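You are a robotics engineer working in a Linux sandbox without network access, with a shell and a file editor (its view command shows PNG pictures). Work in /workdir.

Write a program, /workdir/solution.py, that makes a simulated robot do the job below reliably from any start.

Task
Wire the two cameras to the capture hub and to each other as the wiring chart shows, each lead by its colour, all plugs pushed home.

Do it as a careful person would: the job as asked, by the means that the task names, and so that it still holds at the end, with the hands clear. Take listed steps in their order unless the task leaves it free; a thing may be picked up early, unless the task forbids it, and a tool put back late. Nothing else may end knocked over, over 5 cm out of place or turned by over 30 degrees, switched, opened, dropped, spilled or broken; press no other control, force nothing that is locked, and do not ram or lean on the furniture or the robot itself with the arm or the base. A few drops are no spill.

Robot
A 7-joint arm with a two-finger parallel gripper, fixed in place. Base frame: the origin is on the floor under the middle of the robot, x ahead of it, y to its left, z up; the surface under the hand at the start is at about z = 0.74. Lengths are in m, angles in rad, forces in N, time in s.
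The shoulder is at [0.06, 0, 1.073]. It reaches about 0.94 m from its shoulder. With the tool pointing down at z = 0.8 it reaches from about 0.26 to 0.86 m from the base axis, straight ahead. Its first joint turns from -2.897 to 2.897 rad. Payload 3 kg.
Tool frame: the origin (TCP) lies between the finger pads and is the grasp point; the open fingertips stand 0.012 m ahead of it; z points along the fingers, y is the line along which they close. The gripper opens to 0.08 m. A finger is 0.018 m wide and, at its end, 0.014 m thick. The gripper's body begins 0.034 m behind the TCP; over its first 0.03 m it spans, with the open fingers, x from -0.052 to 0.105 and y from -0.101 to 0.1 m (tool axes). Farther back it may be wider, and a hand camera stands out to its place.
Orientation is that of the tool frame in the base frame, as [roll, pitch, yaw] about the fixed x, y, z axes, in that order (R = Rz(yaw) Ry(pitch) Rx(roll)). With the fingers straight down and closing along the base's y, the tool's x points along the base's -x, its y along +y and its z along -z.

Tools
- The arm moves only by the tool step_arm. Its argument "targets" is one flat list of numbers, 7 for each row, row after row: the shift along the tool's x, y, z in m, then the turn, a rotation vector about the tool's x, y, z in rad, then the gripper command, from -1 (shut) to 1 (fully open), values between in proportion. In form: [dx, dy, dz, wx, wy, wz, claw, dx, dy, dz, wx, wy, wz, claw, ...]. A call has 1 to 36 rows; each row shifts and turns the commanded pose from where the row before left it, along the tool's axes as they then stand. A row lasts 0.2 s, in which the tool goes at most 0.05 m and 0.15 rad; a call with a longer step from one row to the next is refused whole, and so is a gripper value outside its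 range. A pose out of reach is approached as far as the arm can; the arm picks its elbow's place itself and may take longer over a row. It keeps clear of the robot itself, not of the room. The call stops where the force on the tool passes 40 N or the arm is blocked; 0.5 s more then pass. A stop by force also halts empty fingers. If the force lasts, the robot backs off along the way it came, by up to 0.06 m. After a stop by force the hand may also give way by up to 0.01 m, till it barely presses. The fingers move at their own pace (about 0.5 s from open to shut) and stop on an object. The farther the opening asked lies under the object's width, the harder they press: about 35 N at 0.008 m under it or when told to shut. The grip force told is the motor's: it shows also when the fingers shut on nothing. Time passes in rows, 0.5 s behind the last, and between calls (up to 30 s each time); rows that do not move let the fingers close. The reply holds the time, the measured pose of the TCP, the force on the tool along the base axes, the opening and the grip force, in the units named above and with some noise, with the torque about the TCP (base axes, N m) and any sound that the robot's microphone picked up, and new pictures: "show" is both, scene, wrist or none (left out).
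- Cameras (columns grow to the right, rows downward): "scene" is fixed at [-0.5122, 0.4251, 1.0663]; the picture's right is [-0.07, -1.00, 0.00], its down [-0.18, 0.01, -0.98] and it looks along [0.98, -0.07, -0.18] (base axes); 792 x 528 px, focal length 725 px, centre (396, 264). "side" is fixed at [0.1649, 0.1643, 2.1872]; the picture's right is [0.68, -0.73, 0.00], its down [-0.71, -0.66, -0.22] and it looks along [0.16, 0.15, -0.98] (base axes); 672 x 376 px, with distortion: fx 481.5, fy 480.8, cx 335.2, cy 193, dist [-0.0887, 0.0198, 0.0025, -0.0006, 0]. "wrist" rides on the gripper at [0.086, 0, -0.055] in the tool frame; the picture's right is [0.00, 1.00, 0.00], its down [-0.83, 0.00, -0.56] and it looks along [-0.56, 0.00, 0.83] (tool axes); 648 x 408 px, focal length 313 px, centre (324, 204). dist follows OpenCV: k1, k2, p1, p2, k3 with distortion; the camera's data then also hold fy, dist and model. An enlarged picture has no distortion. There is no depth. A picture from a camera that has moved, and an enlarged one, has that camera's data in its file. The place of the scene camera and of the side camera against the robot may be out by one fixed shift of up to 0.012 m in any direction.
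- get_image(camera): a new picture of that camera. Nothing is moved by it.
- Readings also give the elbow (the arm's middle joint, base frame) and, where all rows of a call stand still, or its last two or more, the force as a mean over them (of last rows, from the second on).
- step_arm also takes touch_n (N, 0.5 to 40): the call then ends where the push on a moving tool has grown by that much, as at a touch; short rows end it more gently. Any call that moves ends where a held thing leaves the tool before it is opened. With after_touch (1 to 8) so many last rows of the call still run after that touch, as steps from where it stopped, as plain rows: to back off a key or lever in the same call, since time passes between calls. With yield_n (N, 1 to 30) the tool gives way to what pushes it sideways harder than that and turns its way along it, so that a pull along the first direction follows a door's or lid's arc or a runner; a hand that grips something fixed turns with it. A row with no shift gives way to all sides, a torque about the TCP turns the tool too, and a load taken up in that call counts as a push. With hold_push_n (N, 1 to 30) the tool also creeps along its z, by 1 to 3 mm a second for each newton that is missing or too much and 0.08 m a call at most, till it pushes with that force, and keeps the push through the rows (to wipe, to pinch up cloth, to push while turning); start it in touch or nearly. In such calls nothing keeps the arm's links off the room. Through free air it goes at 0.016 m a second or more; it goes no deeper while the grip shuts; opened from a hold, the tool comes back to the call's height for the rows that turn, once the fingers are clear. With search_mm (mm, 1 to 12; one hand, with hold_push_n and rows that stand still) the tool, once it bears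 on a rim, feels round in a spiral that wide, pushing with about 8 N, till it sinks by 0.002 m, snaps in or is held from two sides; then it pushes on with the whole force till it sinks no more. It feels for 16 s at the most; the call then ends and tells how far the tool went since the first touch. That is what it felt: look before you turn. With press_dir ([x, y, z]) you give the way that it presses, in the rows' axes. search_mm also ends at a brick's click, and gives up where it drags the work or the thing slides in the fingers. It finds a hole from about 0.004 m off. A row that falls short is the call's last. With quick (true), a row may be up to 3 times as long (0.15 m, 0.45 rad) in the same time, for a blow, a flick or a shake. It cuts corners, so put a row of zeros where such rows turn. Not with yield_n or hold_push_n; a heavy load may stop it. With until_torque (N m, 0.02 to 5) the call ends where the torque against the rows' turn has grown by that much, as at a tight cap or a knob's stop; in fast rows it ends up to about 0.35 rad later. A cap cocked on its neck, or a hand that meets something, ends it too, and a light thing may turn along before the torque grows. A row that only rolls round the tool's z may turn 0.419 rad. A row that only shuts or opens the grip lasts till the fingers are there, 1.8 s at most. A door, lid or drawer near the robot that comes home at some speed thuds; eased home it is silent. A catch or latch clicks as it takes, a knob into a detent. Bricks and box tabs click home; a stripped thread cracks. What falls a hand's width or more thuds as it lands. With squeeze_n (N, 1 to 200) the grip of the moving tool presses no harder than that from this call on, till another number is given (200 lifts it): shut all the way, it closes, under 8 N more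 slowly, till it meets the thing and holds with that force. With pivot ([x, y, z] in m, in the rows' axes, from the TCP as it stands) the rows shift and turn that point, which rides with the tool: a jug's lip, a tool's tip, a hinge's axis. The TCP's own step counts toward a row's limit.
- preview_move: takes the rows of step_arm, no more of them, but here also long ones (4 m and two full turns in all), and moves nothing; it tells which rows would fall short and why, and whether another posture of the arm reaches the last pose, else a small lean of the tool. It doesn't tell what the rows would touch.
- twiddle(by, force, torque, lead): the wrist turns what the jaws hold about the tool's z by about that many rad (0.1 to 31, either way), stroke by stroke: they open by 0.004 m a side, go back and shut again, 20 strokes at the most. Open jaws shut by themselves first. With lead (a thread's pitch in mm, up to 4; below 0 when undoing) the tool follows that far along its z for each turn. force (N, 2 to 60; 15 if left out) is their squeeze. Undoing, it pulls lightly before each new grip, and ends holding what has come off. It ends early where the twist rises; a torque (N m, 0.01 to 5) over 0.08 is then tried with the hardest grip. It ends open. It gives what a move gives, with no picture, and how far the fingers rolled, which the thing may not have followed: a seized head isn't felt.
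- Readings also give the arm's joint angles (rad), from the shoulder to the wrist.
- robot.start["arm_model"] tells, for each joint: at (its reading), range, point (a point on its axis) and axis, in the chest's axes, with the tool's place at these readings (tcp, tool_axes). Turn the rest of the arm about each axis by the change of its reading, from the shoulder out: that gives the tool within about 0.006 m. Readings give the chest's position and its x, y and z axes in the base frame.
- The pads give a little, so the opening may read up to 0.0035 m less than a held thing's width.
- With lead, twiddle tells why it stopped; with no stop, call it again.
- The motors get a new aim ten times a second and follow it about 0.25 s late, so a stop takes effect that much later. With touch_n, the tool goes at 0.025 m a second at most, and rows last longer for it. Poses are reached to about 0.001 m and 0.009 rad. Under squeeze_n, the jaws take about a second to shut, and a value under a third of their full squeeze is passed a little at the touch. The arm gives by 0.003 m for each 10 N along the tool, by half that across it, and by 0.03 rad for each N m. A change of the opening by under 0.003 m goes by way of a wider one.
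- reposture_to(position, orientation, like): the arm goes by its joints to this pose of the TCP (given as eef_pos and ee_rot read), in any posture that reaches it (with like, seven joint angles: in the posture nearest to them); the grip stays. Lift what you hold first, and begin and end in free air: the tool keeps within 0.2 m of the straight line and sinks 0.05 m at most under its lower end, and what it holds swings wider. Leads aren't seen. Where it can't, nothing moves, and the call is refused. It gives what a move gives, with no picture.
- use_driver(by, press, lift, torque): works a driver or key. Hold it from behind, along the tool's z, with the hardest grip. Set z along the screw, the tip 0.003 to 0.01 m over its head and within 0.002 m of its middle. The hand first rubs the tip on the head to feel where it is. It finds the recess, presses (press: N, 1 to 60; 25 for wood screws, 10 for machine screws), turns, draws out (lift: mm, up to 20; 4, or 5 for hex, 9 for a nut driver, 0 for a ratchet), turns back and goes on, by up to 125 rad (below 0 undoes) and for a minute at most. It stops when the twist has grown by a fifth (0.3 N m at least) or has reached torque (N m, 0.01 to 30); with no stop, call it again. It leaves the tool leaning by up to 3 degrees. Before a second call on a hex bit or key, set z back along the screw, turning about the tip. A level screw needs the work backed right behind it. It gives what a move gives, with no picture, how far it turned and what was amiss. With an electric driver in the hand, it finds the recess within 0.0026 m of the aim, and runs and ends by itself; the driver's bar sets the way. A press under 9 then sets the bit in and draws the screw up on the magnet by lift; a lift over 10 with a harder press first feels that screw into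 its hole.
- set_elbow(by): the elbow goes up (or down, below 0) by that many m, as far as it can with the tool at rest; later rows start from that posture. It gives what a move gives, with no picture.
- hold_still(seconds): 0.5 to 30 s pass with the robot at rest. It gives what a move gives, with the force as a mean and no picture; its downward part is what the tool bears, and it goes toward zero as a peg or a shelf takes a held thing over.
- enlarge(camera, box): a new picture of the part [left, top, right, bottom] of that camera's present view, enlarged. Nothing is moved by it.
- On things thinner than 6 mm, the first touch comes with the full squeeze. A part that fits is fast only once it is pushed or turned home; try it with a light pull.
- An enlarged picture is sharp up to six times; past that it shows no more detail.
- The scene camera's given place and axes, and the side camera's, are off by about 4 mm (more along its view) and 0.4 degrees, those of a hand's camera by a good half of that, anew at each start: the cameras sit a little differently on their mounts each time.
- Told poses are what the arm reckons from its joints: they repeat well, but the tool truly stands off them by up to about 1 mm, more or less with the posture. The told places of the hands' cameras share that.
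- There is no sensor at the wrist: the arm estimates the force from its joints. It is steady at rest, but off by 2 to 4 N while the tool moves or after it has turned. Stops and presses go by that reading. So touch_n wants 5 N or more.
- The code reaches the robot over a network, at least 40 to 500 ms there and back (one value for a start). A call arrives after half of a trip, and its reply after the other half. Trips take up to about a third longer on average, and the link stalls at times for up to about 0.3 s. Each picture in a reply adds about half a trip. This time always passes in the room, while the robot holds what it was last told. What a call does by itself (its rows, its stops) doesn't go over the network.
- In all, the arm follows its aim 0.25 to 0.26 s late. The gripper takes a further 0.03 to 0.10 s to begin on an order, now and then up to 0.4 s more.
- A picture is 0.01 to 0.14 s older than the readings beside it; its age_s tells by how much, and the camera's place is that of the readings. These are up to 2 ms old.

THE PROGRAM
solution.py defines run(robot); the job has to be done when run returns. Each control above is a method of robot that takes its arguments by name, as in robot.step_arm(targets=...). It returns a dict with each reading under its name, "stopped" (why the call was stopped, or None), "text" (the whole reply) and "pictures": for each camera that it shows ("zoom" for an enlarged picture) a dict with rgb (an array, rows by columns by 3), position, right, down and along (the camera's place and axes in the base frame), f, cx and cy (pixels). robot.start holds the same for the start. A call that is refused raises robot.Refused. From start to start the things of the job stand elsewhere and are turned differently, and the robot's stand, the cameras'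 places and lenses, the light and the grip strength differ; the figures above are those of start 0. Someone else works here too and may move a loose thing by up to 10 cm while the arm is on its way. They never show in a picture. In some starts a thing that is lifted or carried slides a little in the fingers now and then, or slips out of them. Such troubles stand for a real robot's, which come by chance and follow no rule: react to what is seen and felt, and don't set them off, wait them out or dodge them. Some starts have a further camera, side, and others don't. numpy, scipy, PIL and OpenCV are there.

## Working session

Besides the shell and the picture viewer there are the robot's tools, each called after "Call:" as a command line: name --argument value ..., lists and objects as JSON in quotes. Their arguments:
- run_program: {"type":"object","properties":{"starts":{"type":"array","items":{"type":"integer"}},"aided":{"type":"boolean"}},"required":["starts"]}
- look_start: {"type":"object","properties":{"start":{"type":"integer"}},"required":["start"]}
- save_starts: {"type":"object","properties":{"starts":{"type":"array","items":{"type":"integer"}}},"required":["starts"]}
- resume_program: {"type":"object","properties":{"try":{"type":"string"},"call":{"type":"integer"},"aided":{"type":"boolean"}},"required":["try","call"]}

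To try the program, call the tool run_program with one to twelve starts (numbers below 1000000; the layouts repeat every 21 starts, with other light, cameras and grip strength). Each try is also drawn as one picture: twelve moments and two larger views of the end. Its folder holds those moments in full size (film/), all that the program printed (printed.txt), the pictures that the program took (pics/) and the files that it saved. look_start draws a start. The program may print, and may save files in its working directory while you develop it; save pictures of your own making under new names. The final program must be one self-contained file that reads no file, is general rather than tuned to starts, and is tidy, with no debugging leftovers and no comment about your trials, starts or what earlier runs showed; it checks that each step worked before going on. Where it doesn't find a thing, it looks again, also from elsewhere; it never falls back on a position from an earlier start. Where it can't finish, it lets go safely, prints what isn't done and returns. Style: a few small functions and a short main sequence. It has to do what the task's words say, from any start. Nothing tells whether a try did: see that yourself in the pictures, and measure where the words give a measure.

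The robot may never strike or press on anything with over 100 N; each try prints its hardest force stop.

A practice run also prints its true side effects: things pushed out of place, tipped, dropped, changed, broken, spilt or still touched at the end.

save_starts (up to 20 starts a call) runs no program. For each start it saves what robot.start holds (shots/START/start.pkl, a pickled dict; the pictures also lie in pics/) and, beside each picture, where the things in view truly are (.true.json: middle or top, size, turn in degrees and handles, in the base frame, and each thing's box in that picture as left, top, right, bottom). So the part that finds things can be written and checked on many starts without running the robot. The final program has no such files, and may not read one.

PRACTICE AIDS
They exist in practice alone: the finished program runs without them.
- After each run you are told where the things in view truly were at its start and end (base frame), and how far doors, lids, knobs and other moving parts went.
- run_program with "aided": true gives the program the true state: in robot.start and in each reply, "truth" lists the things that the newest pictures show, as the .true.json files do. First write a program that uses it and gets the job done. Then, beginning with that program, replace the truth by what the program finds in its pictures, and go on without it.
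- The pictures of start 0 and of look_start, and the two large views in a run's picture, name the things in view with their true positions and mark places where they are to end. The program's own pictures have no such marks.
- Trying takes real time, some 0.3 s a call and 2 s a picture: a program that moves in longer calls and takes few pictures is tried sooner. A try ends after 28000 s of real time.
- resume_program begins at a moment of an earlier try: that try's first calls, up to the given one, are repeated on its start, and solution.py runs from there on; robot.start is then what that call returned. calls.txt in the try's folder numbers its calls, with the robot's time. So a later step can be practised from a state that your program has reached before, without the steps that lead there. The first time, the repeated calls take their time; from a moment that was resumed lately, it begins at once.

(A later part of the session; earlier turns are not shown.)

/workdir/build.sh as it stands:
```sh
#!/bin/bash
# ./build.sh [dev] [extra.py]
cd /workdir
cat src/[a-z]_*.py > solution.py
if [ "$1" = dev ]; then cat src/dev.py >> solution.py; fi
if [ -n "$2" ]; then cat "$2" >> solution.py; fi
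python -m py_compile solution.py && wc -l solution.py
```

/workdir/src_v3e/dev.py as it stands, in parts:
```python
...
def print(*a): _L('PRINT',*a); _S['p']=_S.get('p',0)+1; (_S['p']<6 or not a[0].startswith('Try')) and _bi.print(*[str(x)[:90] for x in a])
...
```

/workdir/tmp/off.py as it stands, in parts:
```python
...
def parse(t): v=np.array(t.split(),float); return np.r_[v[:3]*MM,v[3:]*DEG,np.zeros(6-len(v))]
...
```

```bash
cd /workdir; sed -n 420,790p solution.py
```

```text
        self.step(self.rows([goal], 0.07)[:36], touch_n=12)
        return np.linalg.norm(goal[:3] - self.hand[:3])

    def travel(self, goal, *further):
        """Goes to goal above everything on the bench, and on from there."""
        over = [raised(p, TRAVEL_Z) for p in (self.hand, goal) if p[2] < TRAVEL_Z - 3 * MM]
        self.move(*over, goal, *further)

    def restore_posture(self):
        """Over many moves the upper arm winds toward the joints' ends; this unwinds it, high over the bench."""
        first = self.robot.start["joint angles"]
        if abs(self.reply["joint angles"][2] - first[2]) > 0.7:
            self.travel(PARKED)
            with suppress(self.robot.Refused):
                self.reply = self.robot.reposture_to(position=self.reply["eef_pos"], orientation=self.reply["ee_rot"],
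                                                     like=first)

    def aim_jaws(self, opening):
        """Sets the opening that the jaws take on during the next move."""
        self.claw = float(np.clip(2 * opening / WIDE_OPEN - 1, -1, 1))

    def jaws(self, opening):
        self.aim_jaws(opening)
        self.step(np.zeros((4, 6)))

    def look(self, box=None):
        reply = self.robot.enlarge(camera="wrist", box=box) if box else self.robot.get_image(camera="wrist")
        return View(reply["pictures"]["zoom" if box else "wrist"], self)

    def look_from(self, hand, box=None):
        self.travel(hand)
        return self.look(box)


# ---------------------------------------------------------------- the rig and its chart

BETWEEN_FINGERS, MIDDLE_OF_PICTURE = [216, 262, 432, 398], [162, 102, 486, 306]


def rig_template(step):
    """The brightness of the devices' tops, and where it counts."""
    x, y = np.moveaxis(np.abs(lattice(np.arange(0, 0.12, step), np.arange(-0.23, 0.23, step)) + step / 2), 2, 0)
    camera, hub = y > 0.13, (y < 0.093) & (x < 0.106)
    letters = (np.abs(y - 0.18) < 0.014) & (np.abs(x - 0.05) < 0.03)
    name = (y < 0.063) & (np.abs(x - 0.035) < 0.007)
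    return np.select([letters, camera, name], [0.3, 1.0, 0.7], 0.2).astype(np.float32), np.float32(camera | hub)


def match_rig(view, guess):
    """The pose near guess where the view looks most like the three devices, and the likeness."""
    image = np.log(view.grey + 10)
    for step, span, turns in ((4 * MM, 0.28, np.arange(-30, 31, 3)), (2 * MM, 0.02, np.arange(-3, 3.1, 0.5))):
        template, mask = rig_template(step)
        xs, ys = np.arange(-span, 0.12 + span, step), np.arange(-0.23 - span, 0.23 + span, step)
        grid = lattice(xs + step / 2, ys + step / 2, [DEVICES[0, 1, 2]])[:, :, 0]
        matches = []
        for turned in (guess + pose(yaw=turn * DEG) for turn in turns):
            top = np.nan_to_num(view.at(image, place(turned, grid)), nan=np.median(image))
            scores = cv2.matchTemplate(top, template, cv2.TM_CCOEFF_NORMED, mask=mask)
            scores = np.where(scores <= 1, scores, 0)
            shift = np.array(np.unravel_index(scores.argmax(), scores.shape)) * step - span
            matches.append((compose(turned, pose(*shift)), scores.max()))
        guess, likeness = max(matches, key=lambda match: match[1])
    return guess, likeness


def find_rig(arm):
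    """Looks over the bench till the devices show; sets the arm's frame on them and the camera's white."""
    for bearing in np.array([45, 20, 70, 95, 45, -5, -30]) * DEG:
        view = arm.look_from(compose(pose(yaw=bearing), pose(0.58, 0, 0.41)))
        rig, likeness = match_rig(view, compose(pose(yaw=bearing), pose(0.7)))
        if likeness > 0.75:
            bench = place(rig, block([-0.15, -0.25, 0], [-0.04, 0.25, 0], 0.01))
            white = np.array([np.nanmedian(view.at(view.rgb[..., k], bench)) for k in range(3)])
            arm.frame, arm.white = compose(arm.frame, rig), white / white.mean()
            return
    raise Trouble("the devices are not to be seen")


def calibrate_camera(arm):
    """Finds how the wrist camera sits on its mount, from where it sees the finger pads."""
    arm.aim_jaws(30 * MM)
    seeds = [pose(0, y * MM, z * MM) for y, z in product((0, -4, 4), (0, -3, 3, -6, 6))]
    for y in (0.0, 0.08, -0.08, 0.16):
        view = arm.look_from(pose(-0.2, y, TRAVEL_Z, 0, 14 * DEG), BETWEEN_FINGERS)
        pads, quality = best_fit(pad_shape(view.opening), [view], "black", view.hand,
                                 pose(*[5 * MM] * 3, *[1e-4] * 3), 4 * MM, seeds, 0.9)
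        if quality > 0.55:
            arm.mount_error = -local(view.hand, pads[:3])
            return
    raise Trouble("the finger pads are not to be made out")


def socket_views(arm, back):
    arm.aim_jaws(WIDE_OPEN)
    return [arm.look_from(pose(-back, device[:, 1].mean(), TRAVEL_Z), MIDDLE_OF_PICTURE) for device in DEVICES]


def locate_sockets(arm):
    """Sets the arm's frame and the camera's height exactly, by the holes of all the sockets."""
    seeds = [pose(x * MM, y * MM) for x, y in product((0, -5, 5), repeat=2)]
    for back in (45 * MM, 60 * MM, 30 * MM):
        rig, quality = best_fit([hole_shape(s) for s in SOCKETS], socket_views(arm, back), "black", pose(),
                                pose(8 * MM, 8 * MM, 3 * MM, 2 * DEG, 1e-4, 1e-4), 5 * MM, seeds, 0.6)
        if quality > 0.4:
            arm.frame = compose(arm.frame, level(rig))
            arm.mount_error[2] -= rig[2]
            return
    raise Trouble("the sockets are not to be made out")


def chart_marks(view):
    """The colours of the chart's row of plug marks from left to right, if the whole row shows."""
    marks = []
    for colour, tint in by_colour(view.tints).items():
        solid = cv2.morphologyEx(np.uint8(tint > 0.5), cv2.MORPH_OPEN, np.ones((8, 5), np.uint8))
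        _, _, sizes, centres = cv2.connectedComponentsWithStats(solid)
        marks += [(centre, colour) for centre, size in zip(centres, sizes) if size[2] < 20 and 9 < size[3] < 36]
    centres = np.array([centre for centre, _ in marks]).reshape(-1, 2)
    for a, b in combinations(centres, 2):
        along = (b - a) / np.linalg.norm(b - a)
        row = [mark for mark in marks if abs((mark[0] - a) @ [-along[1], along[0]]) < 4]
        colours = [colour for _, colour in sorted(row, key=lambda mark: -mark[0][0])]
        if sorted(colours) == sorted(2 * COLOURS):
            return colours
    return []


def read_chart(arm):
    """The leads that the chart asks for."""
    for y, (x, z) in product((0, -0.06, 0.06), ((-0.02, 0.335), (0.01, 0.35), (-0.05, 0.31))):
        marks = chart_marks(arm.look_from(pose(x, y, z, 0, -22 * DEG)))
        wiring = {colour: [s for s, mark in zip(SOCKETS, marks) if mark == colour] for colour in marks}
        if wiring and all(left.kind is right.kind for left, right in wiring.values()):
            return [Lead(colour, sockets, sockets[0].kind) for colour, sockets in wiring.items()]
    raise Trouble("the chart is not to be read")


# ---------------------------------------------------------------- finding the leads

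CELL = 2 * MM
BENCH_GRID = lattice(np.arange(-0.25, 0.1, CELL), np.arange(-0.53, 0.53, CELL), [BODY_HEIGHT / 2])[:, :, 0]
SURVEY_STATIONS = [pose(-0.235, 0.29, 0.27, 0, 3 * DEG), pose(-0.085, 0.16, 0.24, 0, 22 * DEG),
                   pose(-0.235, -0.02, 0.27, 0, 3 * DEG), pose(-0.085, -0.2, 0.24, 0, 22 * DEG),
                   pose(-0.235, -0.33, 0.27, 0, 3 * DEG)]
CABLE_STEP = 5 * MM
# For each colour, maps over BENCH_GRID: where the lead lies, and how high it reaches.
Bench = namedtuple("Bench", "flat height")


def survey(arm, aside=0.0):
    """Looks over the bench from several sides and maps the leads."""
    arm.aim_jaws(WIDE_OPEN)
    stations = SURVEY_STATIONS[::1 if arm.hand[1] > 0 else -1]
    views = [arm.look_from(arm.within_reach(station + pose(y=aside))) for station in stations]
    seen = np.array([view.tints_at(BENCH_GRID) for view in views])
    weights = np.array([np.linalg.norm(BENCH_GRID - v.eye, axis=2, keepdims=True) ** -8 for v in views]) * (seen >= 0)
    flat = by_colour(np.float32((np.nan_to_num(seen) * weights).sum(0) / (weights.sum(0) + 1e-9)))
    height = {colour: np.zeros(BENCH_GRID.shape[:2]) for colour in COLOURS}
    for z in np.arange(3, 44, 4) * MM:
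        for colour, there in shows(views, BENCH_GRID * [1, 1, 0] + [0, 0, z]).items():
            height[colour][there > 0.4] = z + 2 * MM
    return Bench(flat, height)


def look_up(image, points):
    """The values of a map over BENCH_GRID under these points."""
    cells = (np.asarray(points)[..., :2] - BENCH_GRID[0, 0, :2]) / CELL
    return ndimage.map_coordinates(image, np.moveaxis(cells, -1, 0), order=0)


def plug_kernel(kind, yaw):
    """Weights that favour a plug's body with a cable behind it and nothing of its colour beside it."""
    line = np.arange(-21, 22) * CELL
    x, y, _ = np.moveaxis(local(pose(yaw=yaw), lattice(line, line, [0])[:, :, 0]), 2, 0)
    aside = np.abs(y) - kind.width / 2
    body = (np.abs(x) < 14 * MM) & (aside < -1 * MM)
    cable = (x < -15 * MM) & (x > -38 * MM) & (np.abs(y) < 2 * MM)
    flanks = (np.abs(x) < 20 * MM) & (aside > 3 * MM) & (aside < 7 * MM)
    shoulders = (np.abs(np.abs(x) - 26 * MM) < 5 * MM) & (np.abs(np.abs(y) - 8 * MM) < 2.5 * MM)
    parts = (0.8, body), (0.2, cable), (-0.3, flanks), (-0.4, shoulders)
    return np.float32(sum(weight * part / part.sum() for weight, part in parts))


def find_plugs(bench, lead, count):
    """The rough poses of up to count loose plugs of the lead, from left to right; other leads may hide a part."""
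    yaws, own = np.arange(-180, 180, 12) * DEG, bench.flat[lead.colour]
    hidden = np.minimum(sum(bench.flat.values()) - own, 1 - own)
    scores = np.array([cv2.filter2D(own, -1, k) + np.minimum(0.7 * cv2.filter2D(hidden, -1, np.maximum(k, 0)), 0.3)
                       for k in (plug_kernel(lead.kind, yaw) for yaw in yaws)])
    plugs = []
    while len(plugs) < count and scores.max() > 0.74 - 0.07 * (lead.setbacks % 6):
        turn, row, column = np.unravel_index(scores.argmax(), scores.shape)
        plugs.append(pose(*BENCH_GRID[row, column], yaws[turn]))
        scores[:, (np.abs(local(plugs[-1], BENCH_GRID)[..., :2]) < [34 * MM, 12 * MM]).all(2)] = 0
    return sorted(plugs, key=lambda plug: -plug[1])


def far_end(bench, job):
    """Stands in for a plug that does not show: a pose whose tail is the last visible part of its cable."""
    there = bench.flat[job.lead.colour] > 0.5
    if there.sum() < 40:
        raise Trouble(f"the {job.lead.colour} lead is not to be seen")
    pieces = ndimage.label(ndimage.maximum_filter(there, 9))[0]
    band = pieces == np.bincount(pieces[there]).argmax()
    from_mate = np.where(band, np.linalg.norm(BENCH_GRID - [0, job.mate_y, 0], axis=2), np.inf)
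    reached, steps = from_mate == from_mate.min(), np.zeros(band.shape)
    for _ in range(300):
        steps += band & ~reached
        reached = ndimage.binary_dilation(reached, np.ones((3, 3)), mask=band)
    cable, steps = BENCH_GRID[band & there], steps[band & there]
    end, last = cable[steps > steps.max() - 3].mean(0), cable[steps > steps.max() - 12].mean(0)
    return compose(pose(*last[:2], 3 * MM, np.arctan2(*(end - last)[1::-1])), pose(TO_TAIL))


def close_views(arm, spot):
    """Three views of a spot on the bench, from different sides."""
    over = pose(max(spot[0], -0.22), spot[1], TRAVEL_Z)
    return [arm.look_from(arm.within_reach(over + pose(x * MM, y * MM))) for x, y in ((-45, 62), (-45, -62), (25, 0))]


def measure_plug(views, lead, rough):
    """The exact pose of the plug that lies near rough, or None."""
    seeds = [pose(), pose(yaw=np.pi), pose(roll=0.7), pose(roll=-0.7), pose(z=6 * MM), pose(yaw=0.3), pose(yaw=-0.3),
              pose(z=3 * MM, roll=np.pi / 2)]
    slack = pose(10 * MM, 10 * MM, 6 * MM, 3.0, 0.3, 0.8)
    plug, quality = best_fit(plug_shape(lead.kind), views, lead.colour, rough, slack, 5 * MM, seeds, 0.8)
    plug[5] = wrap(plug[5], np.pi if lead.kind is DATA else np.pi / 2)
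    return plug if quality > 0.4 else None


def trace_cable(views, lead, plug):
    """Poses along the cable behind a plug, CABLE_STEP apart, each facing the plug."""
    choices = lattice(np.linspace(-0.3, 0.3, 7), np.linspace(-0.25, 0.25, 9), np.linspace(-0.4, 0.4, 5)).reshape(-1, 3)
    kink, bend, slope = choices.T[:, :, None]
    path = [level(tail(plug), tail(plug)[2])]
    while len(path) < 40:
        yaws = path[-1][3] + kink + bend * (np.arange(5) + 0.5)
        ahead = path[-1][:3] + CABLE_STEP * np.stack([-np.cos(yaws), -np.sin(yaws), slope + 0 * yaws], 2).cumsum(1)
        ahead[..., 2] = np.maximum(ahead[..., 2], 2 * MM)
        scores = shows(views, ahead)[lead.colour].mean(1) - np.abs(choices) @ [0.2, 0.2, 0] - 0.1 * choices[:, 2]
        best = scores.argmax()
        if scores[best] < 0.25:
            break
        path.append(pose(*ahead[best, 0], wrap(yaws[best, 0] + bend[best, 0] / 2)))
    return path


def lying_on(views, lead, line):
    """The colours of the other leads that lie across a line of points 1 mm apart, or hang over it."""
    seen = np.array([view.tints_at(line) for view in views])
    hidden = by_colour(((seen > 0.7).sum(1) > 1).sum(0))
    return [colour for colour in COLOURS if colour != lead.colour and hidden[colour] > 1]


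def is_covered(views, lead, plug):
    spine = block([-TO_TAIL - 10 * MM, 0, 2 * MM], [BODY_LENGTH / 2 - 2 * MM, 0, 2 * MM], 1 * MM)
    return bool(lying_on(views, lead, place(plug, spine)))


def crowding(views, lead, grasp):
    """How much of the leads is in the way of fingers that come down to grasp; 1 for a cable under both tips."""
    half = grasp.opening / 2 + FINGER_THICKNESS + 3 * MM
    zone = lattice(np.arange(-11, 12, 2) * MM, np.arange(-half, half, 2 * MM), np.r_[0.5, 10:47:6] * MM)
    under_tips = np.abs(zone[..., 1]) > grasp.opening / 2
    there = shows(views, place(level(grasp.hand, grasp.hand[2] - FINGERTIP), zone))
    taken = np.any([(there[c] > 0.6) & (under_tips | (c != lead.colour)) for c in COLOURS], 0)
    return (taken * np.where(under_tips, [1, 4, 4, 2, 2, 1, 1, 1], [4, 16, 16, 8, 8, 8, 8, 8])).sum() / 50


# ---------------------------------------------------------------- choosing what to do

# plug is None where it does not show; mate_y is the y of the lead's other plug. A plug that
# is only to be shifted has clear_of: the sockets whose loop it is to leave.
Job = namedtuple("Job", "lead plug socket mate_y clear_of", defaults=[()])
# spot is the held part of the lead, a length behind the plug's middle.
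Grasp = namedtuple("Grasp", "cost hand opening spot behind")


def under_loop(sockets, spot, margin):
    """Whether a spot lies within margin of where a lead will hang between these sockets."""
    return bool(sockets) and spot[0] > -0.13 - margin and sockets[1].y - margin < spot[1] < sockets[0].y + margin


def jobs_for(arm, bench, lead):
    """The lead's loose plugs, each with its socket.

    The one that pulls the cable straightest goes first, unless shifting it again and again does not help.
    """
    empty = arm.empty(lead.sockets)
    plugs = find_plugs(bench, lead, len(empty)) if lead.setbacks % 6 < 4 else []
    left, right = lead.sockets
    if len(plugs) == 2:
        jobs = [Job(lead, plugs[0], left, plugs[1][1]), Job(lead, plugs[1], right, plugs[0][1])]
        right_first = distance(home(right), plugs[0]) > distance(home(left), plugs[1])
        return jobs[::-1] if right_first != (lead.shifts % 6 > 2) else jobs
    socket = min(empty, key=lambda s: sum(distance(home(s), plug) for plug in plugs))
    return [Job(lead, plugs[0] if plugs else None, socket, left.y + right.y - socket.y)]


def next_job(arm, leads, bench):
    """Goes on with a lead that is begun, else with the widest; a lead that holds up the work waits for the others.

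    First the plugs of other leads are shifted from under its loop, each of them once.
    """
    unwired = [lead for lead in leads if arm.empty(lead.sockets)]
    lead = min(unwired, key=lambda c: (c.turns // 14, len(arm.empty(c.sockets)), c.sockets[1].y - c.sockets[0].y))
    for job in (job for other in unwired if other is not lead for job in jobs_for(arm, bench, other)):
        if job.plug is not None and under_loop(lead.sockets, job.plug, 25 * MM) and job.socket not in lead.cleared:
            lead.cleared.append(job.socket)
            return job._replace(clear_of=lead.sockets)
    return jobs_for(arm, bench, lead)[0]


def tilted_over(spot, tilt, tip_z):
    """The hand, tilted forward, with the middle of its fingertips over spot and their lowest edge at tip_z."""
    return compose(pose(spot[0], spot[1], tip_z + FINGER_WIDTH / 2 * np.sin(tilt), spot[3], -tilt), pose(z=FINGERTIP))


def body_grasps(arm, plug, socket):
    """The ways to take a plug by its body that also serve to push it into the socket."""
    opening, unrolled = socket.kind.width + 10 * MM, pose(*plug[:5])
    for tilt, back, depth in product(np.arange(0, 25, 6) * DEG, (3 * MM, 7 * MM), (3.5 * MM, 1 * MM)):
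        spot = compose(unrolled, pose(3 * MM * np.sin(tilt) - back))
        hand = tilted_over(spot, tilt, max(spot[2], BODY_HEIGHT / 2) - depth)
        pushing = compose(home(socket), compose(invert(unrolled), hand))
        stretch = max(arm.stretch(hand), arm.stretch(pushing), 0)
        if stretch < 1 and -30 * DEG < pushing[4] < 12 * DEG and arm.fits(hand, opening):
            yield Grasp(tilt / (12 * DEG) + 2 * stretch + back / (8 * MM) - depth / (3 * MM), hand, opening, spot, back)


def cable_grasps(arm, spot, behind):
    """The ways to pinch a cable at spot: best on the bench, near its plug and square to it."""
    tip_z = max(spot[2] - 7 * MM, 1.5 * MM)
    for yaw in np.arange(-120, 121, 15) * DEG:
        twist = abs(wrap(yaw - spot[3], np.pi))
        opening = 15 * MM + 22 * MM * np.tan(twist)
        hands = (tilted_over(pose(*spot[:3], yaw), tilt * DEG, tip_z) for tilt in (0, 12, 24) if twist < 58 * DEG)
        for hand in islice((hand for hand in hands if arm.fits(hand, opening)), 1):
            cost = behind / (40 * MM) + (twist / (35 * DEG)) ** 2 - hand[4] / (24 * DEG) + tip_z / (10 * MM)
            yield Grasp(cost + abs(yaw) / np.pi, hand, opening, spot, behind)


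def freest(grasps, views, lead, limit):
    """The best of the grasps that are crowded less than limit, with its crowding added to its cost; or None."""
    rated = [(grasp, crowding(views, lead, grasp)) for grasp in grasps]
    free = [grasp._replace(cost=grasp.cost + 2 * crowded) for grasp, crowded in rated if crowded < limit]
    return min(free, key=lambda grasp: grasp.cost, default=None)


def resting_places(bench, barriers, job, plug):
    """Poses where a plug could be laid, each with a cost: best near by, in the open, and on its own side."""
    side = np.sign(2 * job.socket.y - sum(socket.y for socket in job.lead.sockets))
    clutter = (barriers > 0) + sum(image * (0.4 if c == job.lead.colour else 1) for c, image in bench.flat.items())
    room = block([-36 * MM, -28 * MM, 0], [28 * MM, 28 * MM, 0], CELL)
    nearest = 30 * MM * (1 + max(job.lead.shifts - 1, 0) % 3)
    for x, y, yaw in product(np.arange(-0.2, -0.05, 0.02), np.arange(-0.42, 0.37, 0.02), np.arange(-80, 81, 20) * DEG):
        target = pose(x, y, BODY_HEIGHT / 2, yaw)
        if nearest < distance(target, plug) < 0.22 and not under_loop(job.clear_of, target, 45 * MM):
            effort = distance(target, plug) / 0.06 + (abs(yaw - plug[3]) + abs(yaw) / 2) / (90 * DEG)
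            awkward = 2 * (side * (y - job.mate_y) < 30 * MM) + max(x + 0.1, 0) / 0.02
            yield effort + awkward + look_up(clutter, place(target, room)).sum() / 25, target


def cable_needed(a, b):
    """About how much cable it takes to join two poses that face away from it."""
    chord = b[:3] - a[:3]
    bends = np.abs(wrap(np.array([a[3] + np.pi, b[3]]) - np.arctan2(chord[1], chord[0])))
    return np.linalg.norm(chord) + 25 * MM * (bends - np.sin(bends)).sum()
```

```bash
cd /workdir; sed -n 790,1080p solution.py
```

```text
def laying_pose(arm, lead, plug, grasp, target):
    """The hand's pose that lays the plug at target, or None if the cable does not allow it.

    Held near the plug, the cable carries it along stiffly; held farther off, it can only tow it.
    """
    towed, (ahead, aside, _) = grasp.behind > 90 * MM, local(target, plug[:3])
    if towed and abs(aside) > ahead / 2:
        return None
    spot = compose(target, pose(-grasp.behind) if towed else compose(invert(level(plug)), level(grasp.spot)))
    anchors = [tail(home(socket)) for socket in lead.sockets if socket in arm.seated]
    if spot[0] < -0.27 or any(cable_needed(anchor, spot) + grasp.behind > lead.kind.cable for anchor in anchors):
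        return None
    flip = np.pi * round((grasp.hand[3] - grasp.spot[3]) / np.pi)
    spot[3] = grasp.hand[3] + wrap(spot[3] + flip - grasp.hand[3])
    return tilted_over(spot, -grasp.hand[4], 3 * MM)


def waypoints(route, step):
    return [hand for a, b in zip(route, route[1:]) for hand in np.linspace(a, b, int(distance(a, b) / step) + 2)[1:]]


def snags(barriers, route):
    """Whether shut fingers would catch in a barrier on this way, or wind their cable round one by crossing it."""
    footprint = block([-10 * MM, -17 * MM, -FINGERTIP], [10 * MM, 17 * MM, -FINGERTIP], 3 * MM)
    tips = np.array([place(hand, footprint) for hand in waypoints(route, 8 * MM)])
    pushed_aside = (np.abs(local(route[0], tips)[..., :2]) < [12 * MM, 19 * MM]).all(2)
    clear_below = np.where(pushed_aside, TRAVEL_Z, tips[..., 2]) * (np.abs(footprint[:, :2]).max(1) > 5 * MM)
    return (look_up(barriers, tips) > clear_below).sum() > 3


def shift_route(arm, barriers, grasp, goal, high):
    """A way from a pinch to goal, or None; it draws the plug out from under what covers it first, if it can."""
    lifted = grasp.hand + pose(z=6 * MM)
    drawn = lifted + pose(*axes(grasp.spot) @ [-50 * MM, 0, 0])
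    z = 85 * MM if high else max(lifted[2] + 10 * MM, 30 * MM)
    for low in ([lifted, drawn], [lifted]):
        route = [*low, raised(low[-1], z), raised(goal, z), raised(goal, 30 * MM)]
        if (low[-1][0] > min(lifted[0] - 1 * MM, -0.24) and not snags(barriers, route[:len(low) + 2 - high])
                and all(arm.fits(hand, 4 * MM) for hand in waypoints(route, 20 * MM))):
            return route
    return None


def plan_shift(arm, bench, views, job, plug):
    """A pinch of the cable, a way, and the pose that lays the plug down again where it is easy to take.

    The way crosses neither a seated lead nor one that lies on this one, unless the job cannot do without.
    """
    lead, path = job.lead, trace_cable(views, job.lead, plug)
    fixed = [*arm.seated.values(), *lying_on(views, lead, [p[:3] for p in waypoints([plug, *path], 1 * MM)])]
    barriers = np.max([bench.height[c] * (c in fixed and c != lead.colour) for c in COLOURS], 0)
    grasps = [freest(cable_grasps(arm, path[k], TO_TAIL + k * CABLE_STEP), views, lead, 3 + 3 * lead.setbacks)
              for k in range(3, len(path), 2)]
    pairs = product(filter(None, grasps), resting_places(bench, barriers, job, plug))
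    options = sorted(((grasp.cost + cost, grasp, target) for grasp, (cost, target) in pairs), key=lambda o: o[0])
    for high in (False,) if job.clear_of else (False, True):
        for _, grasp, target in options[:8000]:
            goal = laying_pose(arm, lead, plug, grasp, target)
            route = goal is not None and shift_route(arm, barriers, grasp, goal, high)
            if route and arm.fits(goal, 30 * MM) and any(body_grasps(arm, target, job.socket)):
                return grasp, route, goal
    raise Trouble(f"there is no way to shift the {lead.colour} plug")


# ---------------------------------------------------------------- handling the leads

def close_on(arm, hand, opening, what):
    arm.aim_jaws(opening)
    arm.travel(hand + pose(z=28 * MM))
    if arm.feel(hand) > 5 * MM:
        raise Trouble(f"something keeps the fingers off the {what}")
    arm.jaws(0)


def let_go(arm):
    """Opens the fingers, only a little among the seated plugs, and lifts them away."""
    if arm.claw == -1:
        arm.jaws(max(arm.opening + (5 if arm.hand[0] > -50 * MM else 11) * MM, 14 * MM))
    arm.move(raised(arm.hand, max(arm.hand[2], TRAVEL_Z)))


def shift_plug(arm, bench, views, job, plug):
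    """Draws a plug out by its cable and lays it where the hand has room."""
    views = views + close_views(arm, trace_cable(views, job.lead, plug)[:20][-1])
    grasp, route, goal = plan_shift(arm, bench, views, job, plug)
    close_on(arm, grasp.hand, grasp.opening, f"{job.lead.colour} cable")
    if not 1 * MM < arm.opening < 5.5 * MM:
        raise Trouble(f"the fingers do not hold the {job.lead.colour} cable")
    arm.move(*route, pace=0.5)
    arm.feel(goal)
    let_go(arm)


def held_shape(arm, lead):
    """The shape of the held plug, rolled as the jaws' opening tells; a round tip goes in at any roll."""
    shapes = [plug_shape(lead.kind, roll * DEG) for roll in ((0,) if lead.kind is DATA else (0, 45, 90))]
    misfits = [abs(np.ptp(body[:, 1]) - PAD_GIVE - arm.opening) for body, _ in shapes]
    if min(misfits) > 1.7 * MM:
        raise Trouble(f"the fingers do not hold the {lead.colour} plug")
    return shapes[np.argmin(misfits)]


def measure_grip(arm, job, grip):
    """Holds the plug over the bench in front of its socket; tells its pose in the hand, where it may have slid."""
    colour = job.lead.colour
    seeds = [pose(x * MM, 0, z * MM, 0, pitch) for pitch, x, z in product((0, 0.25, -0.25), (0, -6, 6), (0, -4))]
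    for x, y in ((-0.14, 0), (-0.16, 0.02)):
        arm.move(pose(x, job.socket.y + y, CARRY_Z - grip[2]))
        shape, views = held_shape(arm, job.lead), [arm.look(BETWEEN_FINGERS)]
        expected = compose(arm.hand, grip)
        plug, quality = fit(shape, views, colour, expected, pose(*[0.7 * MM] * 3, *[1 * DEG] * 3), 2 * MM)
        if quality < 0.75:
            slack = pose(6 * MM, 0.7 * MM, 4 * MM, 2 * DEG, 12 * DEG, 1 * DEG)
            slid = best_fit(shape, views, colour, expected, slack, 3 * MM, seeds, 0.85)
            plug, quality = slid if slid[1] > quality + 0.12 else (plug, quality)
        if quality > 0.4:
            return compose(invert(arm.hand), plug) * [1, 1, 1, 1, 1, 0]
    raise Trouble(f"the {colour} plug is not to be made out in the hand")


def press(arm, rows, **options):
    """Presses the held plug toward the devices."""
    arm.step(np.zeros((rows, 6)), hold_push_n=25, press_dir=(TOOL_AXES @ axes(arm.hand)[0]).tolist(), **options)


def push_home(arm, socket, grip):
    """Sets the held plug before its socket and presses it in; tells whether it snapped home."""
    goal = compose(home(socket), invert(grip))
    if arm.stretch(goal) > 1.2 or not -32 * DEG < goal[4] < 14 * DEG:
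        raise Trouble("the plug sits askew in the fingers")
    before = goal - pose(socket.kind.tip + 10 * MM)
    above = before + pose(-10 * MM, 0, CARRY_Z - SOCKET_Z)
    arm.move(above, before)
    snaps = arm.heard.count("snap")
    arm.feel(goal - pose(socket.kind.tip + 1.5 * MM))
    press(arm, 2, search_mm=5)
    if arm.heard.count("snap") > snaps and arm.hand[0] > goal[0] - 3 * MM:
        return True
    arm.move(before, above, pace=0.4)
    return False


def plug_in(arm, job, plug, grasp):
    close_on(arm, grasp.hand, grasp.opening, f"{job.lead.colour} plug")
    held_shape(arm, job.lead)
    grip = compose(invert(arm.hand), pose(*plug[:5])) * [1, 0, 1, 0, 1, 0]
    lifted = raised(arm.hand, CARRY_Z - grip[2])
    arm.move(lifted, lifted - pose(max(lifted[0] + 60 * MM, 0)), pace=0.7)
    for _ in range(2):
        grip = measure_grip(arm, job, grip)
        if push_home(arm, job.socket, grip):
            arm.seated[job.socket] = job.lead.colour
            let_go(arm)
            return
    raise Trouble(f"the {job.lead.colour} plug does not go into {job.socket.device}")


def press_again(arm, socket, plug):
    """Takes a plug that sits loose in its socket by its strain relief, straightens it and presses it home."""
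    relief = compose(plug, pose(-BODY_LENGTH / 2 - FINGER_WIDTH / 2 - 2.5 * MM))
    hands = [tilted_over(pose(relief[0], socket.y), tilt * DEG, SOCKET_Z - 6 * MM) for tilt in range(0, 25, 6)]
    straight = min(hands, key=lambda hand: max(arm.stretch(hand + pose(5 * MM)), 0.3))
    close_on(arm, straight + pose(y=relief[1] - socket.y, yaw=plug[3]), 17 * MM, "loose plug")
    arm.feel(straight)
    press(arm, 24)
    let_go(arm)


def back_off(arm):
    """Lays down a plug that the hand still holds, clear of the seated leads, and lifts the hand away."""
    try:
        if arm.claw == -1 and arm.opening > 9 * MM and arm.hand[2] > 30 * MM:
            spot = pose(min(arm.hand[0], -0.185), *arm.hand[1:4])
            arm.move(spot, raised(spot, 40 * MM), pace=0.5)
            arm.feel(raised(spot, FINGERTIP + 3 * MM))
        let_go(arm)
    except (Trouble, arm.robot.Refused) as trouble:
        print(f"While backing off, {trouble}.")
        arm.jaws(arm.opening + 8 * MM)


def measure_seat(view, socket, colour):
    """The pose of the front of the plug that sits in a socket, or None."""
    rolls = (0,) if socket.kind is DATA else (0, np.pi / 4)
    shapes = [[part - [BODY_LENGTH / 2, 0, 0] for part in plug_shape(socket.kind, roll)] for roll in rolls]
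    seeds = [pose(x * MM, 0, 0, yaw) for x, yaw in product((0, -4, -8), (0, 0.15, -0.15))]
    slack = pose(8 * MM, 1 * MM, 0.15 * MM, 8 * DEG, 3 * DEG, 2 * DEG)
    front, quality = max((best_fit(shape, [view], colour, pose(0, socket.y, SOCKET_Z), slack, 3 * MM, seeds, 0.75)
                          for shape in shapes), key=lambda found: found[1])
    return front if quality > 0.5 else None


def check_seats(arm, leads, tolerance):
    """Looks at the sockets and notes anew whose plugs are home; tells the poses of the plugs that sit loose."""
    views, seated, loose = socket_views(arm, 45 * MM), {}, {}
    for socket, colour in ((socket, lead.colour) for lead in leads for socket in lead.sockets):
        front = measure_seat(min(views, key=lambda view: abs(view.eye[1] - socket.y)), socket, colour)
        if front is None and socket in arm.seated:
            aside = pose(-30 * MM, socket.y - 25 * MM * np.sign(socket.y), TRAVEL_Z)
            front = measure_seat(arm.look_from(aside, MIDDLE_OF_PICTURE), socket, colour)
        if front is None:
            continue
        if 9 * MM * abs(front[3]) - front[0] < tolerance:
            seated[socket] = colour
        else:
            loose[socket] = compose(front, pose(-BODY_LENGTH / 2))
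    arm.seated, arm.heard = seated, ""
    return loose


def secure_seats(arm, leads):
    """Presses home again whatever has worked loose; a plug that stays loose counts as not plugged in."""
    loose = check_seats(arm, leads, 1.1 * MM)
    for tolerance in (1.5 * MM, 1.5 * MM, 1.8 * MM):
        if not loose:
            return
        for socket, plug in loose.items():
            press_again(arm, socket, plug)
        loose = check_seats(arm, leads, tolerance)


def can_be_taken(views, job, plug):
    """Whether a plug that is due lies free, and flat if its tip is flat."""
    lead = job.lead
    if plug is None or job.clear_of or lead.setbacks > 1 or lead.kind is DATA and abs(plug[5]) > 30 * DEG:
        return False
    return lead.shifts > 3 or not is_covered(views, lead, plug)


def do_job(arm, bench, job):
    """Plugs in the job's plug if it can be taken where it lies, else shifts it."""
    lead = job.lead
    rough = far_end(bench, job) if job.plug is None else job.plug
    views = close_views(arm, rough)
    plug = None if job.plug is None else measure_plug(views, lead, rough)
    if plug is None and job.plug is not None and lead.setbacks < 1:
        raise Trouble(f"the {lead.colour} plug is not where it was seen")
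    grasps = body_grasps(arm, plug, job.socket) if can_be_taken(views, job, plug) else []
    grasp = freest(grasps, views, lead, 2 + lead.shifts / 2)
    if grasp:
        plug_in(arm, job, plug, grasp)
    else:
        shift_plug(arm, bench, views, job, rough if plug is None else plug)
    lead.shifts, lead.setbacks = 0 if grasp or job.clear_of else lead.shifts + 1, 0


def connect_leads(arm, leads):
    """Works on one plug after the other, looking over the bench anew before each.

    The sockets are checked after a job has gone wrong or a plug has popped out, and at the end.
    """
    job_failed = False
    for _ in range(70):
        job = None
        try:
            arm.restore_posture()
            if job_failed or "pop" in arm.heard or not arm.empty(SOCKETS):
                secure_seats(arm, leads)
            if not arm.empty(SOCKETS):
                return
            bench = survey(arm, (0, 0.03, -0.03)[sum(lead.setbacks for lead in leads) % 3])
            job = next_job(arm, leads, bench)
            job.lead.turns += 1
            do_job(arm, bench, job)
            job_failed = False
        except (Trouble, arm.robot.Refused) as trouble:
            print(f"Trying again: {trouble}.")
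            job_failed = job is not None
            if job_failed and not job.clear_of:
                job.lead.setbacks += 1
            back_off(arm)


def run(robot):
    arm = Arm(robot)
    try:
        find_rig(arm)
        calibrate_camera(arm)
        locate_sockets(arm)
        connect_leads(arm, read_chart(arm))
        arm.travel(PARKED)
    except (Trouble, robot.Refused) as trouble:
        print(f"Giving up: {trouble}.")
    back_off(arm)
    missing = [f"a {s.kind.name} socket of {s.device}" for s in arm.empty(SOCKETS)]
    print("Not wired: " + ", ".join(missing) + "." if missing else "All ten plugs are home.")
```

```bash
cd /workdir; cat src/dev.py; cat tmp/lg.sh; cat tmp/v.py; cat tmp/mkresume.py; cat tmp/drops2.py; ls runs | tail -12
```

```text
# ================================================================ DEV HOOKS (not part of the final program)
from collections import Counter
import pickle as _pk, time as _time, builtins as _bi, traceback as _tb
_log=open('log.txt','w'); _meta=open('views.pkl','wb'); _S={'n':0,'arm':None,'truth':{}, 'stat':Counter()}
def _f(p): return 'None' if p is None else '['+' '.join('%.1f'%v for v in np.r_[p[:3]/MM,p[3:]/DEG])+']'
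def _L(*a):
    arm=_S['arm']; _bi.print('%6.1f c%d v%d'%(arm.reply['t'] if arm else 0,_S.get('calls',0),_S['n']),*a,file=_log,flush=True)
def print(*a): _L('PRINT',*a); _S['p']=_S.get('p',0)+1; (_S['p']<6 or not a[0].startswith('Try')) and _bi.print(*[str(x)[:90] for x in a])
def _truth(reply):
    T=reply.get('truth')
    if T is None: return
    T=T['things'] if isinstance(T,dict) else T
    _S['truth']=[t for t in T if 'plug' in t['name']]
def _true(colour,kind,near):
    arm=_S['arm']; out=[]
    for t in _S['truth'] or []:
        if t['name'].startswith(colour):
            p=pose(*local(arm.frame,t['centre']),wrap(np.radians(t.get('yaw',0)+90)-arm.frame[3]))
            if abs(wrap(p[3]-near[3]))>np.pi/2: p[3]=wrap(p[3]+np.pi)
            p=compose(p,pose(-(kind.tip-10*MM)/2)); out.append((distance(p,near),p,t.get('tilt')))
    if not out: return ''
    _,p,tilt=min(out,key=lambda o:o[0]); return 'ERR %s tilt %s'%(_f((near-p)[:4]),tilt)
_vi=View.__init__
def _vinit(self,picture,arm):
    _vi(self,picture,arm); self.n=_S['n']; _S['n']+=1
    _pk.dump(dict(pic={k:v for k,v in picture.items() if k!='rgb'},hand=arm.hand,opening=arm.opening,seated=[SOCKETS.index(s) for s in arm.seated],frame=arm.frame,mount_error=arm.mount_error,white=arm.white,truth=_S['truth']),_meta); _meta.flush()
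View.__init__=_vinit
class _Robot:
    def __init__(s,r): s.r=r; s.start=r.start; s.Refused=r.Refused
    def __getattr__(s,k):
        def call(**kw):
            _S['calls']=_S.get('calls',0)+1
            try: rep=getattr(s.r,k)(**kw)
            except s.Refused as e: _L('REFUSED',k,e); raise
            _truth(rep)
            ex=[l for l in rep['text'].split('\n') if l.startswith(('heard','stopped','the tool went','out of')) ]
            if k=='step_arm' and (ex or rep['stopped']):
                arm=_S['arm']; arm.reply=rep
                _L('   step',_f(arm.hand),'w %.1f'%(rep['width']*1e3),'F',np.round(np.array(rep['wrist_force'])@axes(arm.frame),1),[e[:110] for e in ex] or rep['stopped'])
            if k=='reposture_to':
                arm=_S['arm']; _L('reposture',np.round(arm.reply['joint angles'],2),'->',np.round(rep['joint angles'],2),'moved %.1f'%(np.linalg.norm(np.subtract(rep['eef_pos'],arm.reply['eef_pos']))/MM),'dt %.1f'%(rep['t']-arm.reply['t']),rep['stopped']); _S['stat'].update(['repo'])
            return rep
        return call
def _hook(name,fmt):
    f=globals()[name]
    def g(*a,**k):
        t=_time.process_time()
        try: r=f(*a,**k)
        except Trouble as e:
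            _L(name,'TROUBLE',e); raise
        s=fmt(r,*a,**k)
        if s is not None: _L(name,s,'(%.1fs)'%(_time.process_time()-t))
        return r
    globals()[name]=g
_ai=Arm.__init__
def _ainit(self,robot): _ai(self,robot); _S['arm']=self
Arm.__init__=_ainit
_hook('match_rig',lambda r,*a:'%s %.2f'%(_f(r[0]),r[1]))
_hook('best_fit',lambda r,parts,views,colour,guess,slack,*a:(_S.update(q=r[1]),'seat %s y%.0f %s q %.2f'%(colour,guess[1]/MM,_f(r[0]-guess),r[1]) if abs(slack[2]-0.15*MM)<1e-9 else None)[1])
_hook('calibrate_camera',lambda r,arm:'%s q %.2f white %s'%(np.round(arm.mount_error/MM,1),_S['q'],np.round(arm.white,2)))
_hook('locate_sockets',lambda r,arm:'%s q %.2f'%(_f(arm.frame),_S['q']))
_hook('chart_marks',lambda r,v:' '.join(r))
_hook('find_plugs',lambda r,bench,lead,n:'%s %d: '%(lead.colour,n)+' '.join(_f(p[[0,1,2,3]]) for p in r))
_hook('far_end',lambda r,*a:_f(r))
_hook('next_job',lambda r,*a:'>>> %s %s -> %d %s'%(r.lead.colour,_f(None if r.plug is None else r.plug[:4]),SOCKETS.index(r.socket),'CLEAR' if r.clear_of else ''))
_hook('measure_plug',lambda r,v,lead,rough:'%s q %.2f %s'%(_f(r),_S['q'],'' if r is None else _true(lead.colour,lead.kind,r)))
_hook('is_covered',lambda r,*a:'COVERED' if r else None)
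_hook('trace_cable',lambda r,*a:'%d %s'%(len(r),_f(r[-1][:4])))
_hook('freest',lambda r,gs,views,lead,lim:None if lim%3==0 and lead.shifts!=2 else 'none' if r is None else None if r.behind>0.02 else '%s cost %.1f crowd %.1f'%(_f(r.hand[:5]),r.cost,crowding(views,lead,r)))
_hook('lying_on',lambda r,views,*a:str(r) if len(views)>3 else None)
_hook('plan_shift',lambda r,arm,bench,views,job,plug:(_S['stat'].update(['shift']),'%s open %.0f behind %.0f cost %.1f crowd %.1f n%d z%.0f -> %s'%(_f(r[0].hand[:5]),r[0].opening/MM,r[0].behind/MM,r[0].cost,crowding(views,job.lead,r[0]),len(r[1]),r[1][-2][2]/MM,_f(r[2][:4])))[1])
_hook('close_on',lambda r,arm,hand,*a:'off %s w %.1f'%(_f((arm.hand-hand)[:3]),arm.opening/MM))
_hook('press_again',lambda r,arm,s,p:(_S['stat'].update(['again']),str(SOCKETS.index(s)))[1])
_hook('fit',lambda r,parts,views,colour,guess,slack,*a:(_S.update(q0=r[1],q=0) if abs(slack[2]-0.7*MM)<1e-9 else None))
_hook('measure_grip',lambda r,arm,job,grip:'%s was %s q %.2f/%.2f w %.1f %s'%(_f(r[:5]),_f(grip[:5]),_S['q0'],_S['q'],arm.opening/MM,_true(job.lead.colour,job.socket.kind,compose(arm.hand,r))))
_hook('push_home',lambda r,arm,s,grip:(_S['stat'].update(['push_'+str(r)]),'%s off %s'%(r,_f((arm.hand-compose(home(s),invert(grip)))[:5])))[1])
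_hook('check_seats',lambda r,arm,*a:'%s loose %s'%(sorted(SOCKETS.index(s) for s in arm.seated),sorted(SOCKETS.index(s) for s in r)))
_hook('survey',lambda r,arm,*a:'J %s elbow z %.2f'%(np.round(arm.reply['joint angles'],2),arm.reply['elbow'][2]))
_mv=Arm.move
def _move(self,*goals,**k):
    try: _mv(self,*goals,**k)
    finally:
        d=self.hand-goals[-1]
        if np.linalg.norm(d[:3])>4*MM: _L('SHORT',_f(goals[-1]),_f(d),np.round(self.reply['joint angles'],2))
Arm.move=_move
_run=run
def run(robot):
    try: _run(_Robot(robot))
    except Exception:
        _L(_tb.format_exc()); _bi.print(_tb.format_exc()[-900:])
    _bi.print(dict(_S['stat']))
#!/bin/bash
# lg.sh RUN [regex]
d=$(ls -d /workdir/runs/*$1 | tail -1)
sed 's/the tool went since the first touch/went/; s/stopped in row 2: it sank and bears again[^]]*/SANK/; s/ ([0-9.]*s)$//; s/\.0\b//g; s/(the readings are from.*//; s/ 6 \([-0-9]*\) 0 0\]/ \1]/' $d/log.txt | grep -E "${2:-.}" | cut -c1-200
# v.py RUN cols scale idx...   (idx with suffix l = labels); pictures turned upright
exec(open('/workdir/tmp/off.py').read())
R=Run(sys.argv[1]); ims=[]
for a in sys.argv[4:]:
    if ':' in a: r,a=a.split(':'); R=Run(r)
    k=int(a.rstrip('lmh'))
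    if a.endswith('m'): im=cv2.resize(mapim(R.maps(k).flat),None,fx=1.2,fy=1.2)
    elif a.endswith('h'): im=cv2.resize(heightim(R.maps(k)),None,fx=1.2,fy=1.2)
    else:
        v=R.view(k); im=(labels(v) if a.endswith('l') else bgr(v))[::-1,::-1].copy()
    cv2.putText(im,a,(5,22),0,0.7,(255,255,0),2); ims.append(im)
save(ims,int(sys.argv[2]),scale=float(sys.argv[3]))
# mkresume.py RUN viewidx 'code' -> tmp/resume.py (dev only)
exec(open('/workdir/tmp/off.py').read())
m=Run(sys.argv[1]).meta[int(sys.argv[2])]; body=sys.argv[3] if len(sys.argv)>3 else 'print(connect_leads(arm,leads), len(arm.seated))'
open('/workdir/tmp/resume.py','w').write(f'''

def run(robot):
    robot=_Robot(robot); arm=Arm(robot); COL={COL!r}
    arm.frame=np.array({m['frame'].tolist()}); arm.mount_error=np.array({m['mount_error'].tolist()}); arm.white=np.array({m['white'].tolist()})
    arm.seated={{SOCKETS[i]:COL[i] for i in {m['seated']}}}
    leads=[Lead(c,[s for s,k in zip(SOCKETS,COL) if k==c],SOCKETS[COL.index(c)].kind) for c in dict.fromkeys(COL)]
    try:
'''+''.join('        '+l+'\n' for l in body.split('\n'))+'''    except Exception:
        _L(_tb.format_exc()); _bi.print(_tb.format_exc()[-900:])
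    _bi.print(dict(_S['stat']))
''')


_R=np.random.default_rng(); _D={'n':0}
def _drop(arm,where):
    _D['n']+=1; _S['stat'].update(['DROP']); _L('DROP',where,_f(arm.hand))
    arm.jaws(arm.opening+12*MM); arm.jaws(0); raise Trouble('dropped')
_mg,_ph=measure_grip,push_home
def measure_grip(arm,job,grip):
    if _D['n']<2 and _R.random()<0.22:
        there=pose(-0.14,job.socket.y,CARRY_Z-grip[2]); arm.move(arm.hand+_R.random()*(there-arm.hand)); _drop(arm,'carry '+job.lead.colour)
    return _mg(arm,job,grip)
def push_home(arm,socket,grip):
    if _D['n']<2 and _R.random()<0.15:
        there=compose(home(socket),invert(grip))-pose(socket.kind.tip+20*MM,0,-20*MM); arm.move(arm.hand+_R.random()*(there-arm.hand)); _drop(arm,'before %d'%SOCKETS.index(socket))
    return _ph(arm,socket,grip)
_ph2=push_home
def push_home(arm,socket,grip):
    if _D.get('h',0)<1 and _R.random()<0.2:
        _D['h']=1; goal=compose(home(socket),invert(grip)); before=goal-pose(socket.kind.tip+10*MM)
        arm.move(before+pose(-10*MM,0,CARRY_Z-SOCKET_Z),before); arm.feel(goal-pose(_R.uniform(3,7)*MM))
        _S['stat'].update(['HALF']); _L('HALF',SOCKETS.index(socket),_f(arm.hand-goal)); let_go(arm); raise Trouble('half')
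    return _ph2(arm,socket,grip)
029_start208
030_start202
030_start210
031_start208
032_start212
032_start213
032_start217
032_start218
032_start221
032_start228
032_start229
032_start230
```

```bash
cd /workdir; tmp/lg.sh 032_start217 'HALF|seat .*y-147|step|close_on|check_seats|press_again' | sed -n '/HALF/,$p' | head -90
```

```text
 887 c463 v163 HALF 7 [-7.2 -0.4 -0.3 -0.2 -0 -0.2]
 900.5 c472 v166 best_fit seat black y-147 [-10.5 -0.5 -0 6 -1.4 0.4] q 0.59
 900.5 c472 v166 best_fit seat black y-147 [-11.1 -0.5 -0 6.1 -1 -0] q 0.36
 900.5 c472 v166 check_seats [0, 1, 2, 3, 4, 5, 6, 8, 9] loose [7]
 908.7 c475 v166 close_on off [-0.1 0.5 0.2] w 0
 922.4 c479 v166 press_again 7
 930.7 c485 v169 best_fit seat black y-147 [-6.3 0.2 -0 -1.4 -1.1 0.3] q 0.87
 930.7 c485 v169 best_fit seat black y-147 [-7 -0 -0 -1.7 -0.6 -0.1] q 0.60
 930.7 c485 v169 check_seats [0, 1, 2, 3, 4, 5, 6, 8, 9] loose [7]
 939 c488 v169 close_on off [-0.1 0.5 0.5] w 5.6
 950.8 c492 v169 press_again 7
 959.2 c498 v172 best_fit seat black y-147 [-3.5 -0.1 -0 1.1 -1 0.3] q 0.75
 959.2 c498 v172 best_fit seat black y-147 [-4.2 -0.5 -0 0.7 -0.5 -0.1] q 0.53
 959.2 c498 v172 check_seats [0, 1, 2, 3, 4, 5, 6, 8, 9] loose [7]
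 967.5 c501 v172 close_on off [0.4 0.1 -0.4] w 5.8
 975 c503 v172    step [-41.6 -147 52.8 -0 1.2 0.2] w 5.8 F [-27.6  -0.5   2.9] ['heard: snap']
 979.3 c505 v172 press_again 7
 988.3 c511 v175 best_fit seat black y-147 [-1.5 -0.2 -0 0.5 -0.9 0.2] q 0.67
 988.3 c511 v175 best_fit seat black y-147 [-1.7 -0.5 -0 0 -0.9 -0.1] q 0.55
 988.3 c511 v175 check_seats [0, 1, 2, 3, 4, 5, 6, 7, 8, 9] loose []
```

```bash
cd /workdir; cat tmp/seat.py; python tmp/seat.py 032_start217 | tail -20; ls runs/032_start217
```

```text
exec(open('/workdir/tmp/off.py').read())
COL='red blue yellow red blue green black black green yellow'.split()
for name in sys.argv[1:]:
    R=Run(name); last={}; print('==',name); fr=R.meta[-1]['frame']
    for k,m in enumerate(R.meta):
        for t in m['truth'] or []:
            c=local(fr,t['centre'])
            for i,s in enumerate(SOCKETS):
                d=c-[-15*MM+(s.kind.tip-10*MM)/2,s.y,50*MM]
                if t['name'].startswith(COL[i]) and np.abs(d).max()<12*MM:
                    v=np.r_[d/MM,wrap(np.radians(t['yaw']+90)-fr[3],np.pi)/DEG,t['tilt']-90]
                    if i not in last or np.abs(v-last[i]).max()>0.9:
                        print('  v%d'%k,i,COL[i],np.round(v,1),'' if i in last else 'NEW'); last[i]=v
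  v80 2 yellow [ 0.3 -1.6  0.  -0.   0. ] 
  v80 9 yellow [ 0.  -0.8  0.  -1.   0. ] 
  v89 4 blue [-0.1 -1.1  0.  -0.   0. ] NEW
  v98 1 blue [ 0.  -0.7  0.  -0.  -1. ] NEW
  v98 2 yellow [ 0.3 -1.6  0.   2.   0. ] 
  v107 5 green [-0.1 -0.9  0.  -0.  -1. ] NEW
  v116 2 yellow [ 0.3 -1.6  0.   1.   0. ] 
  v116 9 yellow [-0.7 -1.5  0.   1.   0. ] 
  v116 8 green [ 0.4 -0.6  0.  -0.   0. ] NEW
  v136 3 red [ 0.6 -0.5  0.  -0.   0. ] NEW
  v145 0 red [ 0.8 -0.5  0.  -0.   0. ] NEW
  v145 1 blue [ 0.7 -1.4  0.   1.   0. ] 
  v154 6 black [-0.2 -0.8  0.  -0.  -1. ] NEW
  v163 5 green [-0.1 -0.9  0.  -0.   0. ] 
  v163 7 black [-6.6 -2.5 -5.   3.  13. ] NEW
  v166 6 black [-0.2 -0.8  0.  -0.   0. ] 
  v166 7 black [-5.2  0.3 -2.  -2.   4. ] 
  v169 5 green [-0.1 -0.9  0.   1.   0. ] 
  v169 7 black [-2.4 -1.1 -1.   1.   4. ] 
  v172 7 black [-0.2 -0.4 -2.  -0.   5. ] 
calls.txt
film
film.png
log.txt
pics
printed.txt
solution.py
views.pkl
```

```bash
cd /workdir; ./build.sh; awk 'length>120{print FILENAME": "FNR}' solution.py; python - <<'E'
import ast,re
s=open('solution.py').read(); t=ast.parse(s)
names=set()
for n in ast.walk(t):
    if isinstance(n,(ast.FunctionDef,ast.ClassDef)): names.add(n.name)
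    elif isinstance(n,ast.Name) and isinstance(n.ctx,ast.Store): names.add(n.id)
    elif isinstance(n,ast.alias): names.add(n.asname or n.name)
print([n for n in names if len(re.findall(r'\b'+re.escape(n)+r'\b',s))<2])
E
cmp solution.py final_v3e.py && echo same
```

```text
1076 solution.py
['run']
same
```

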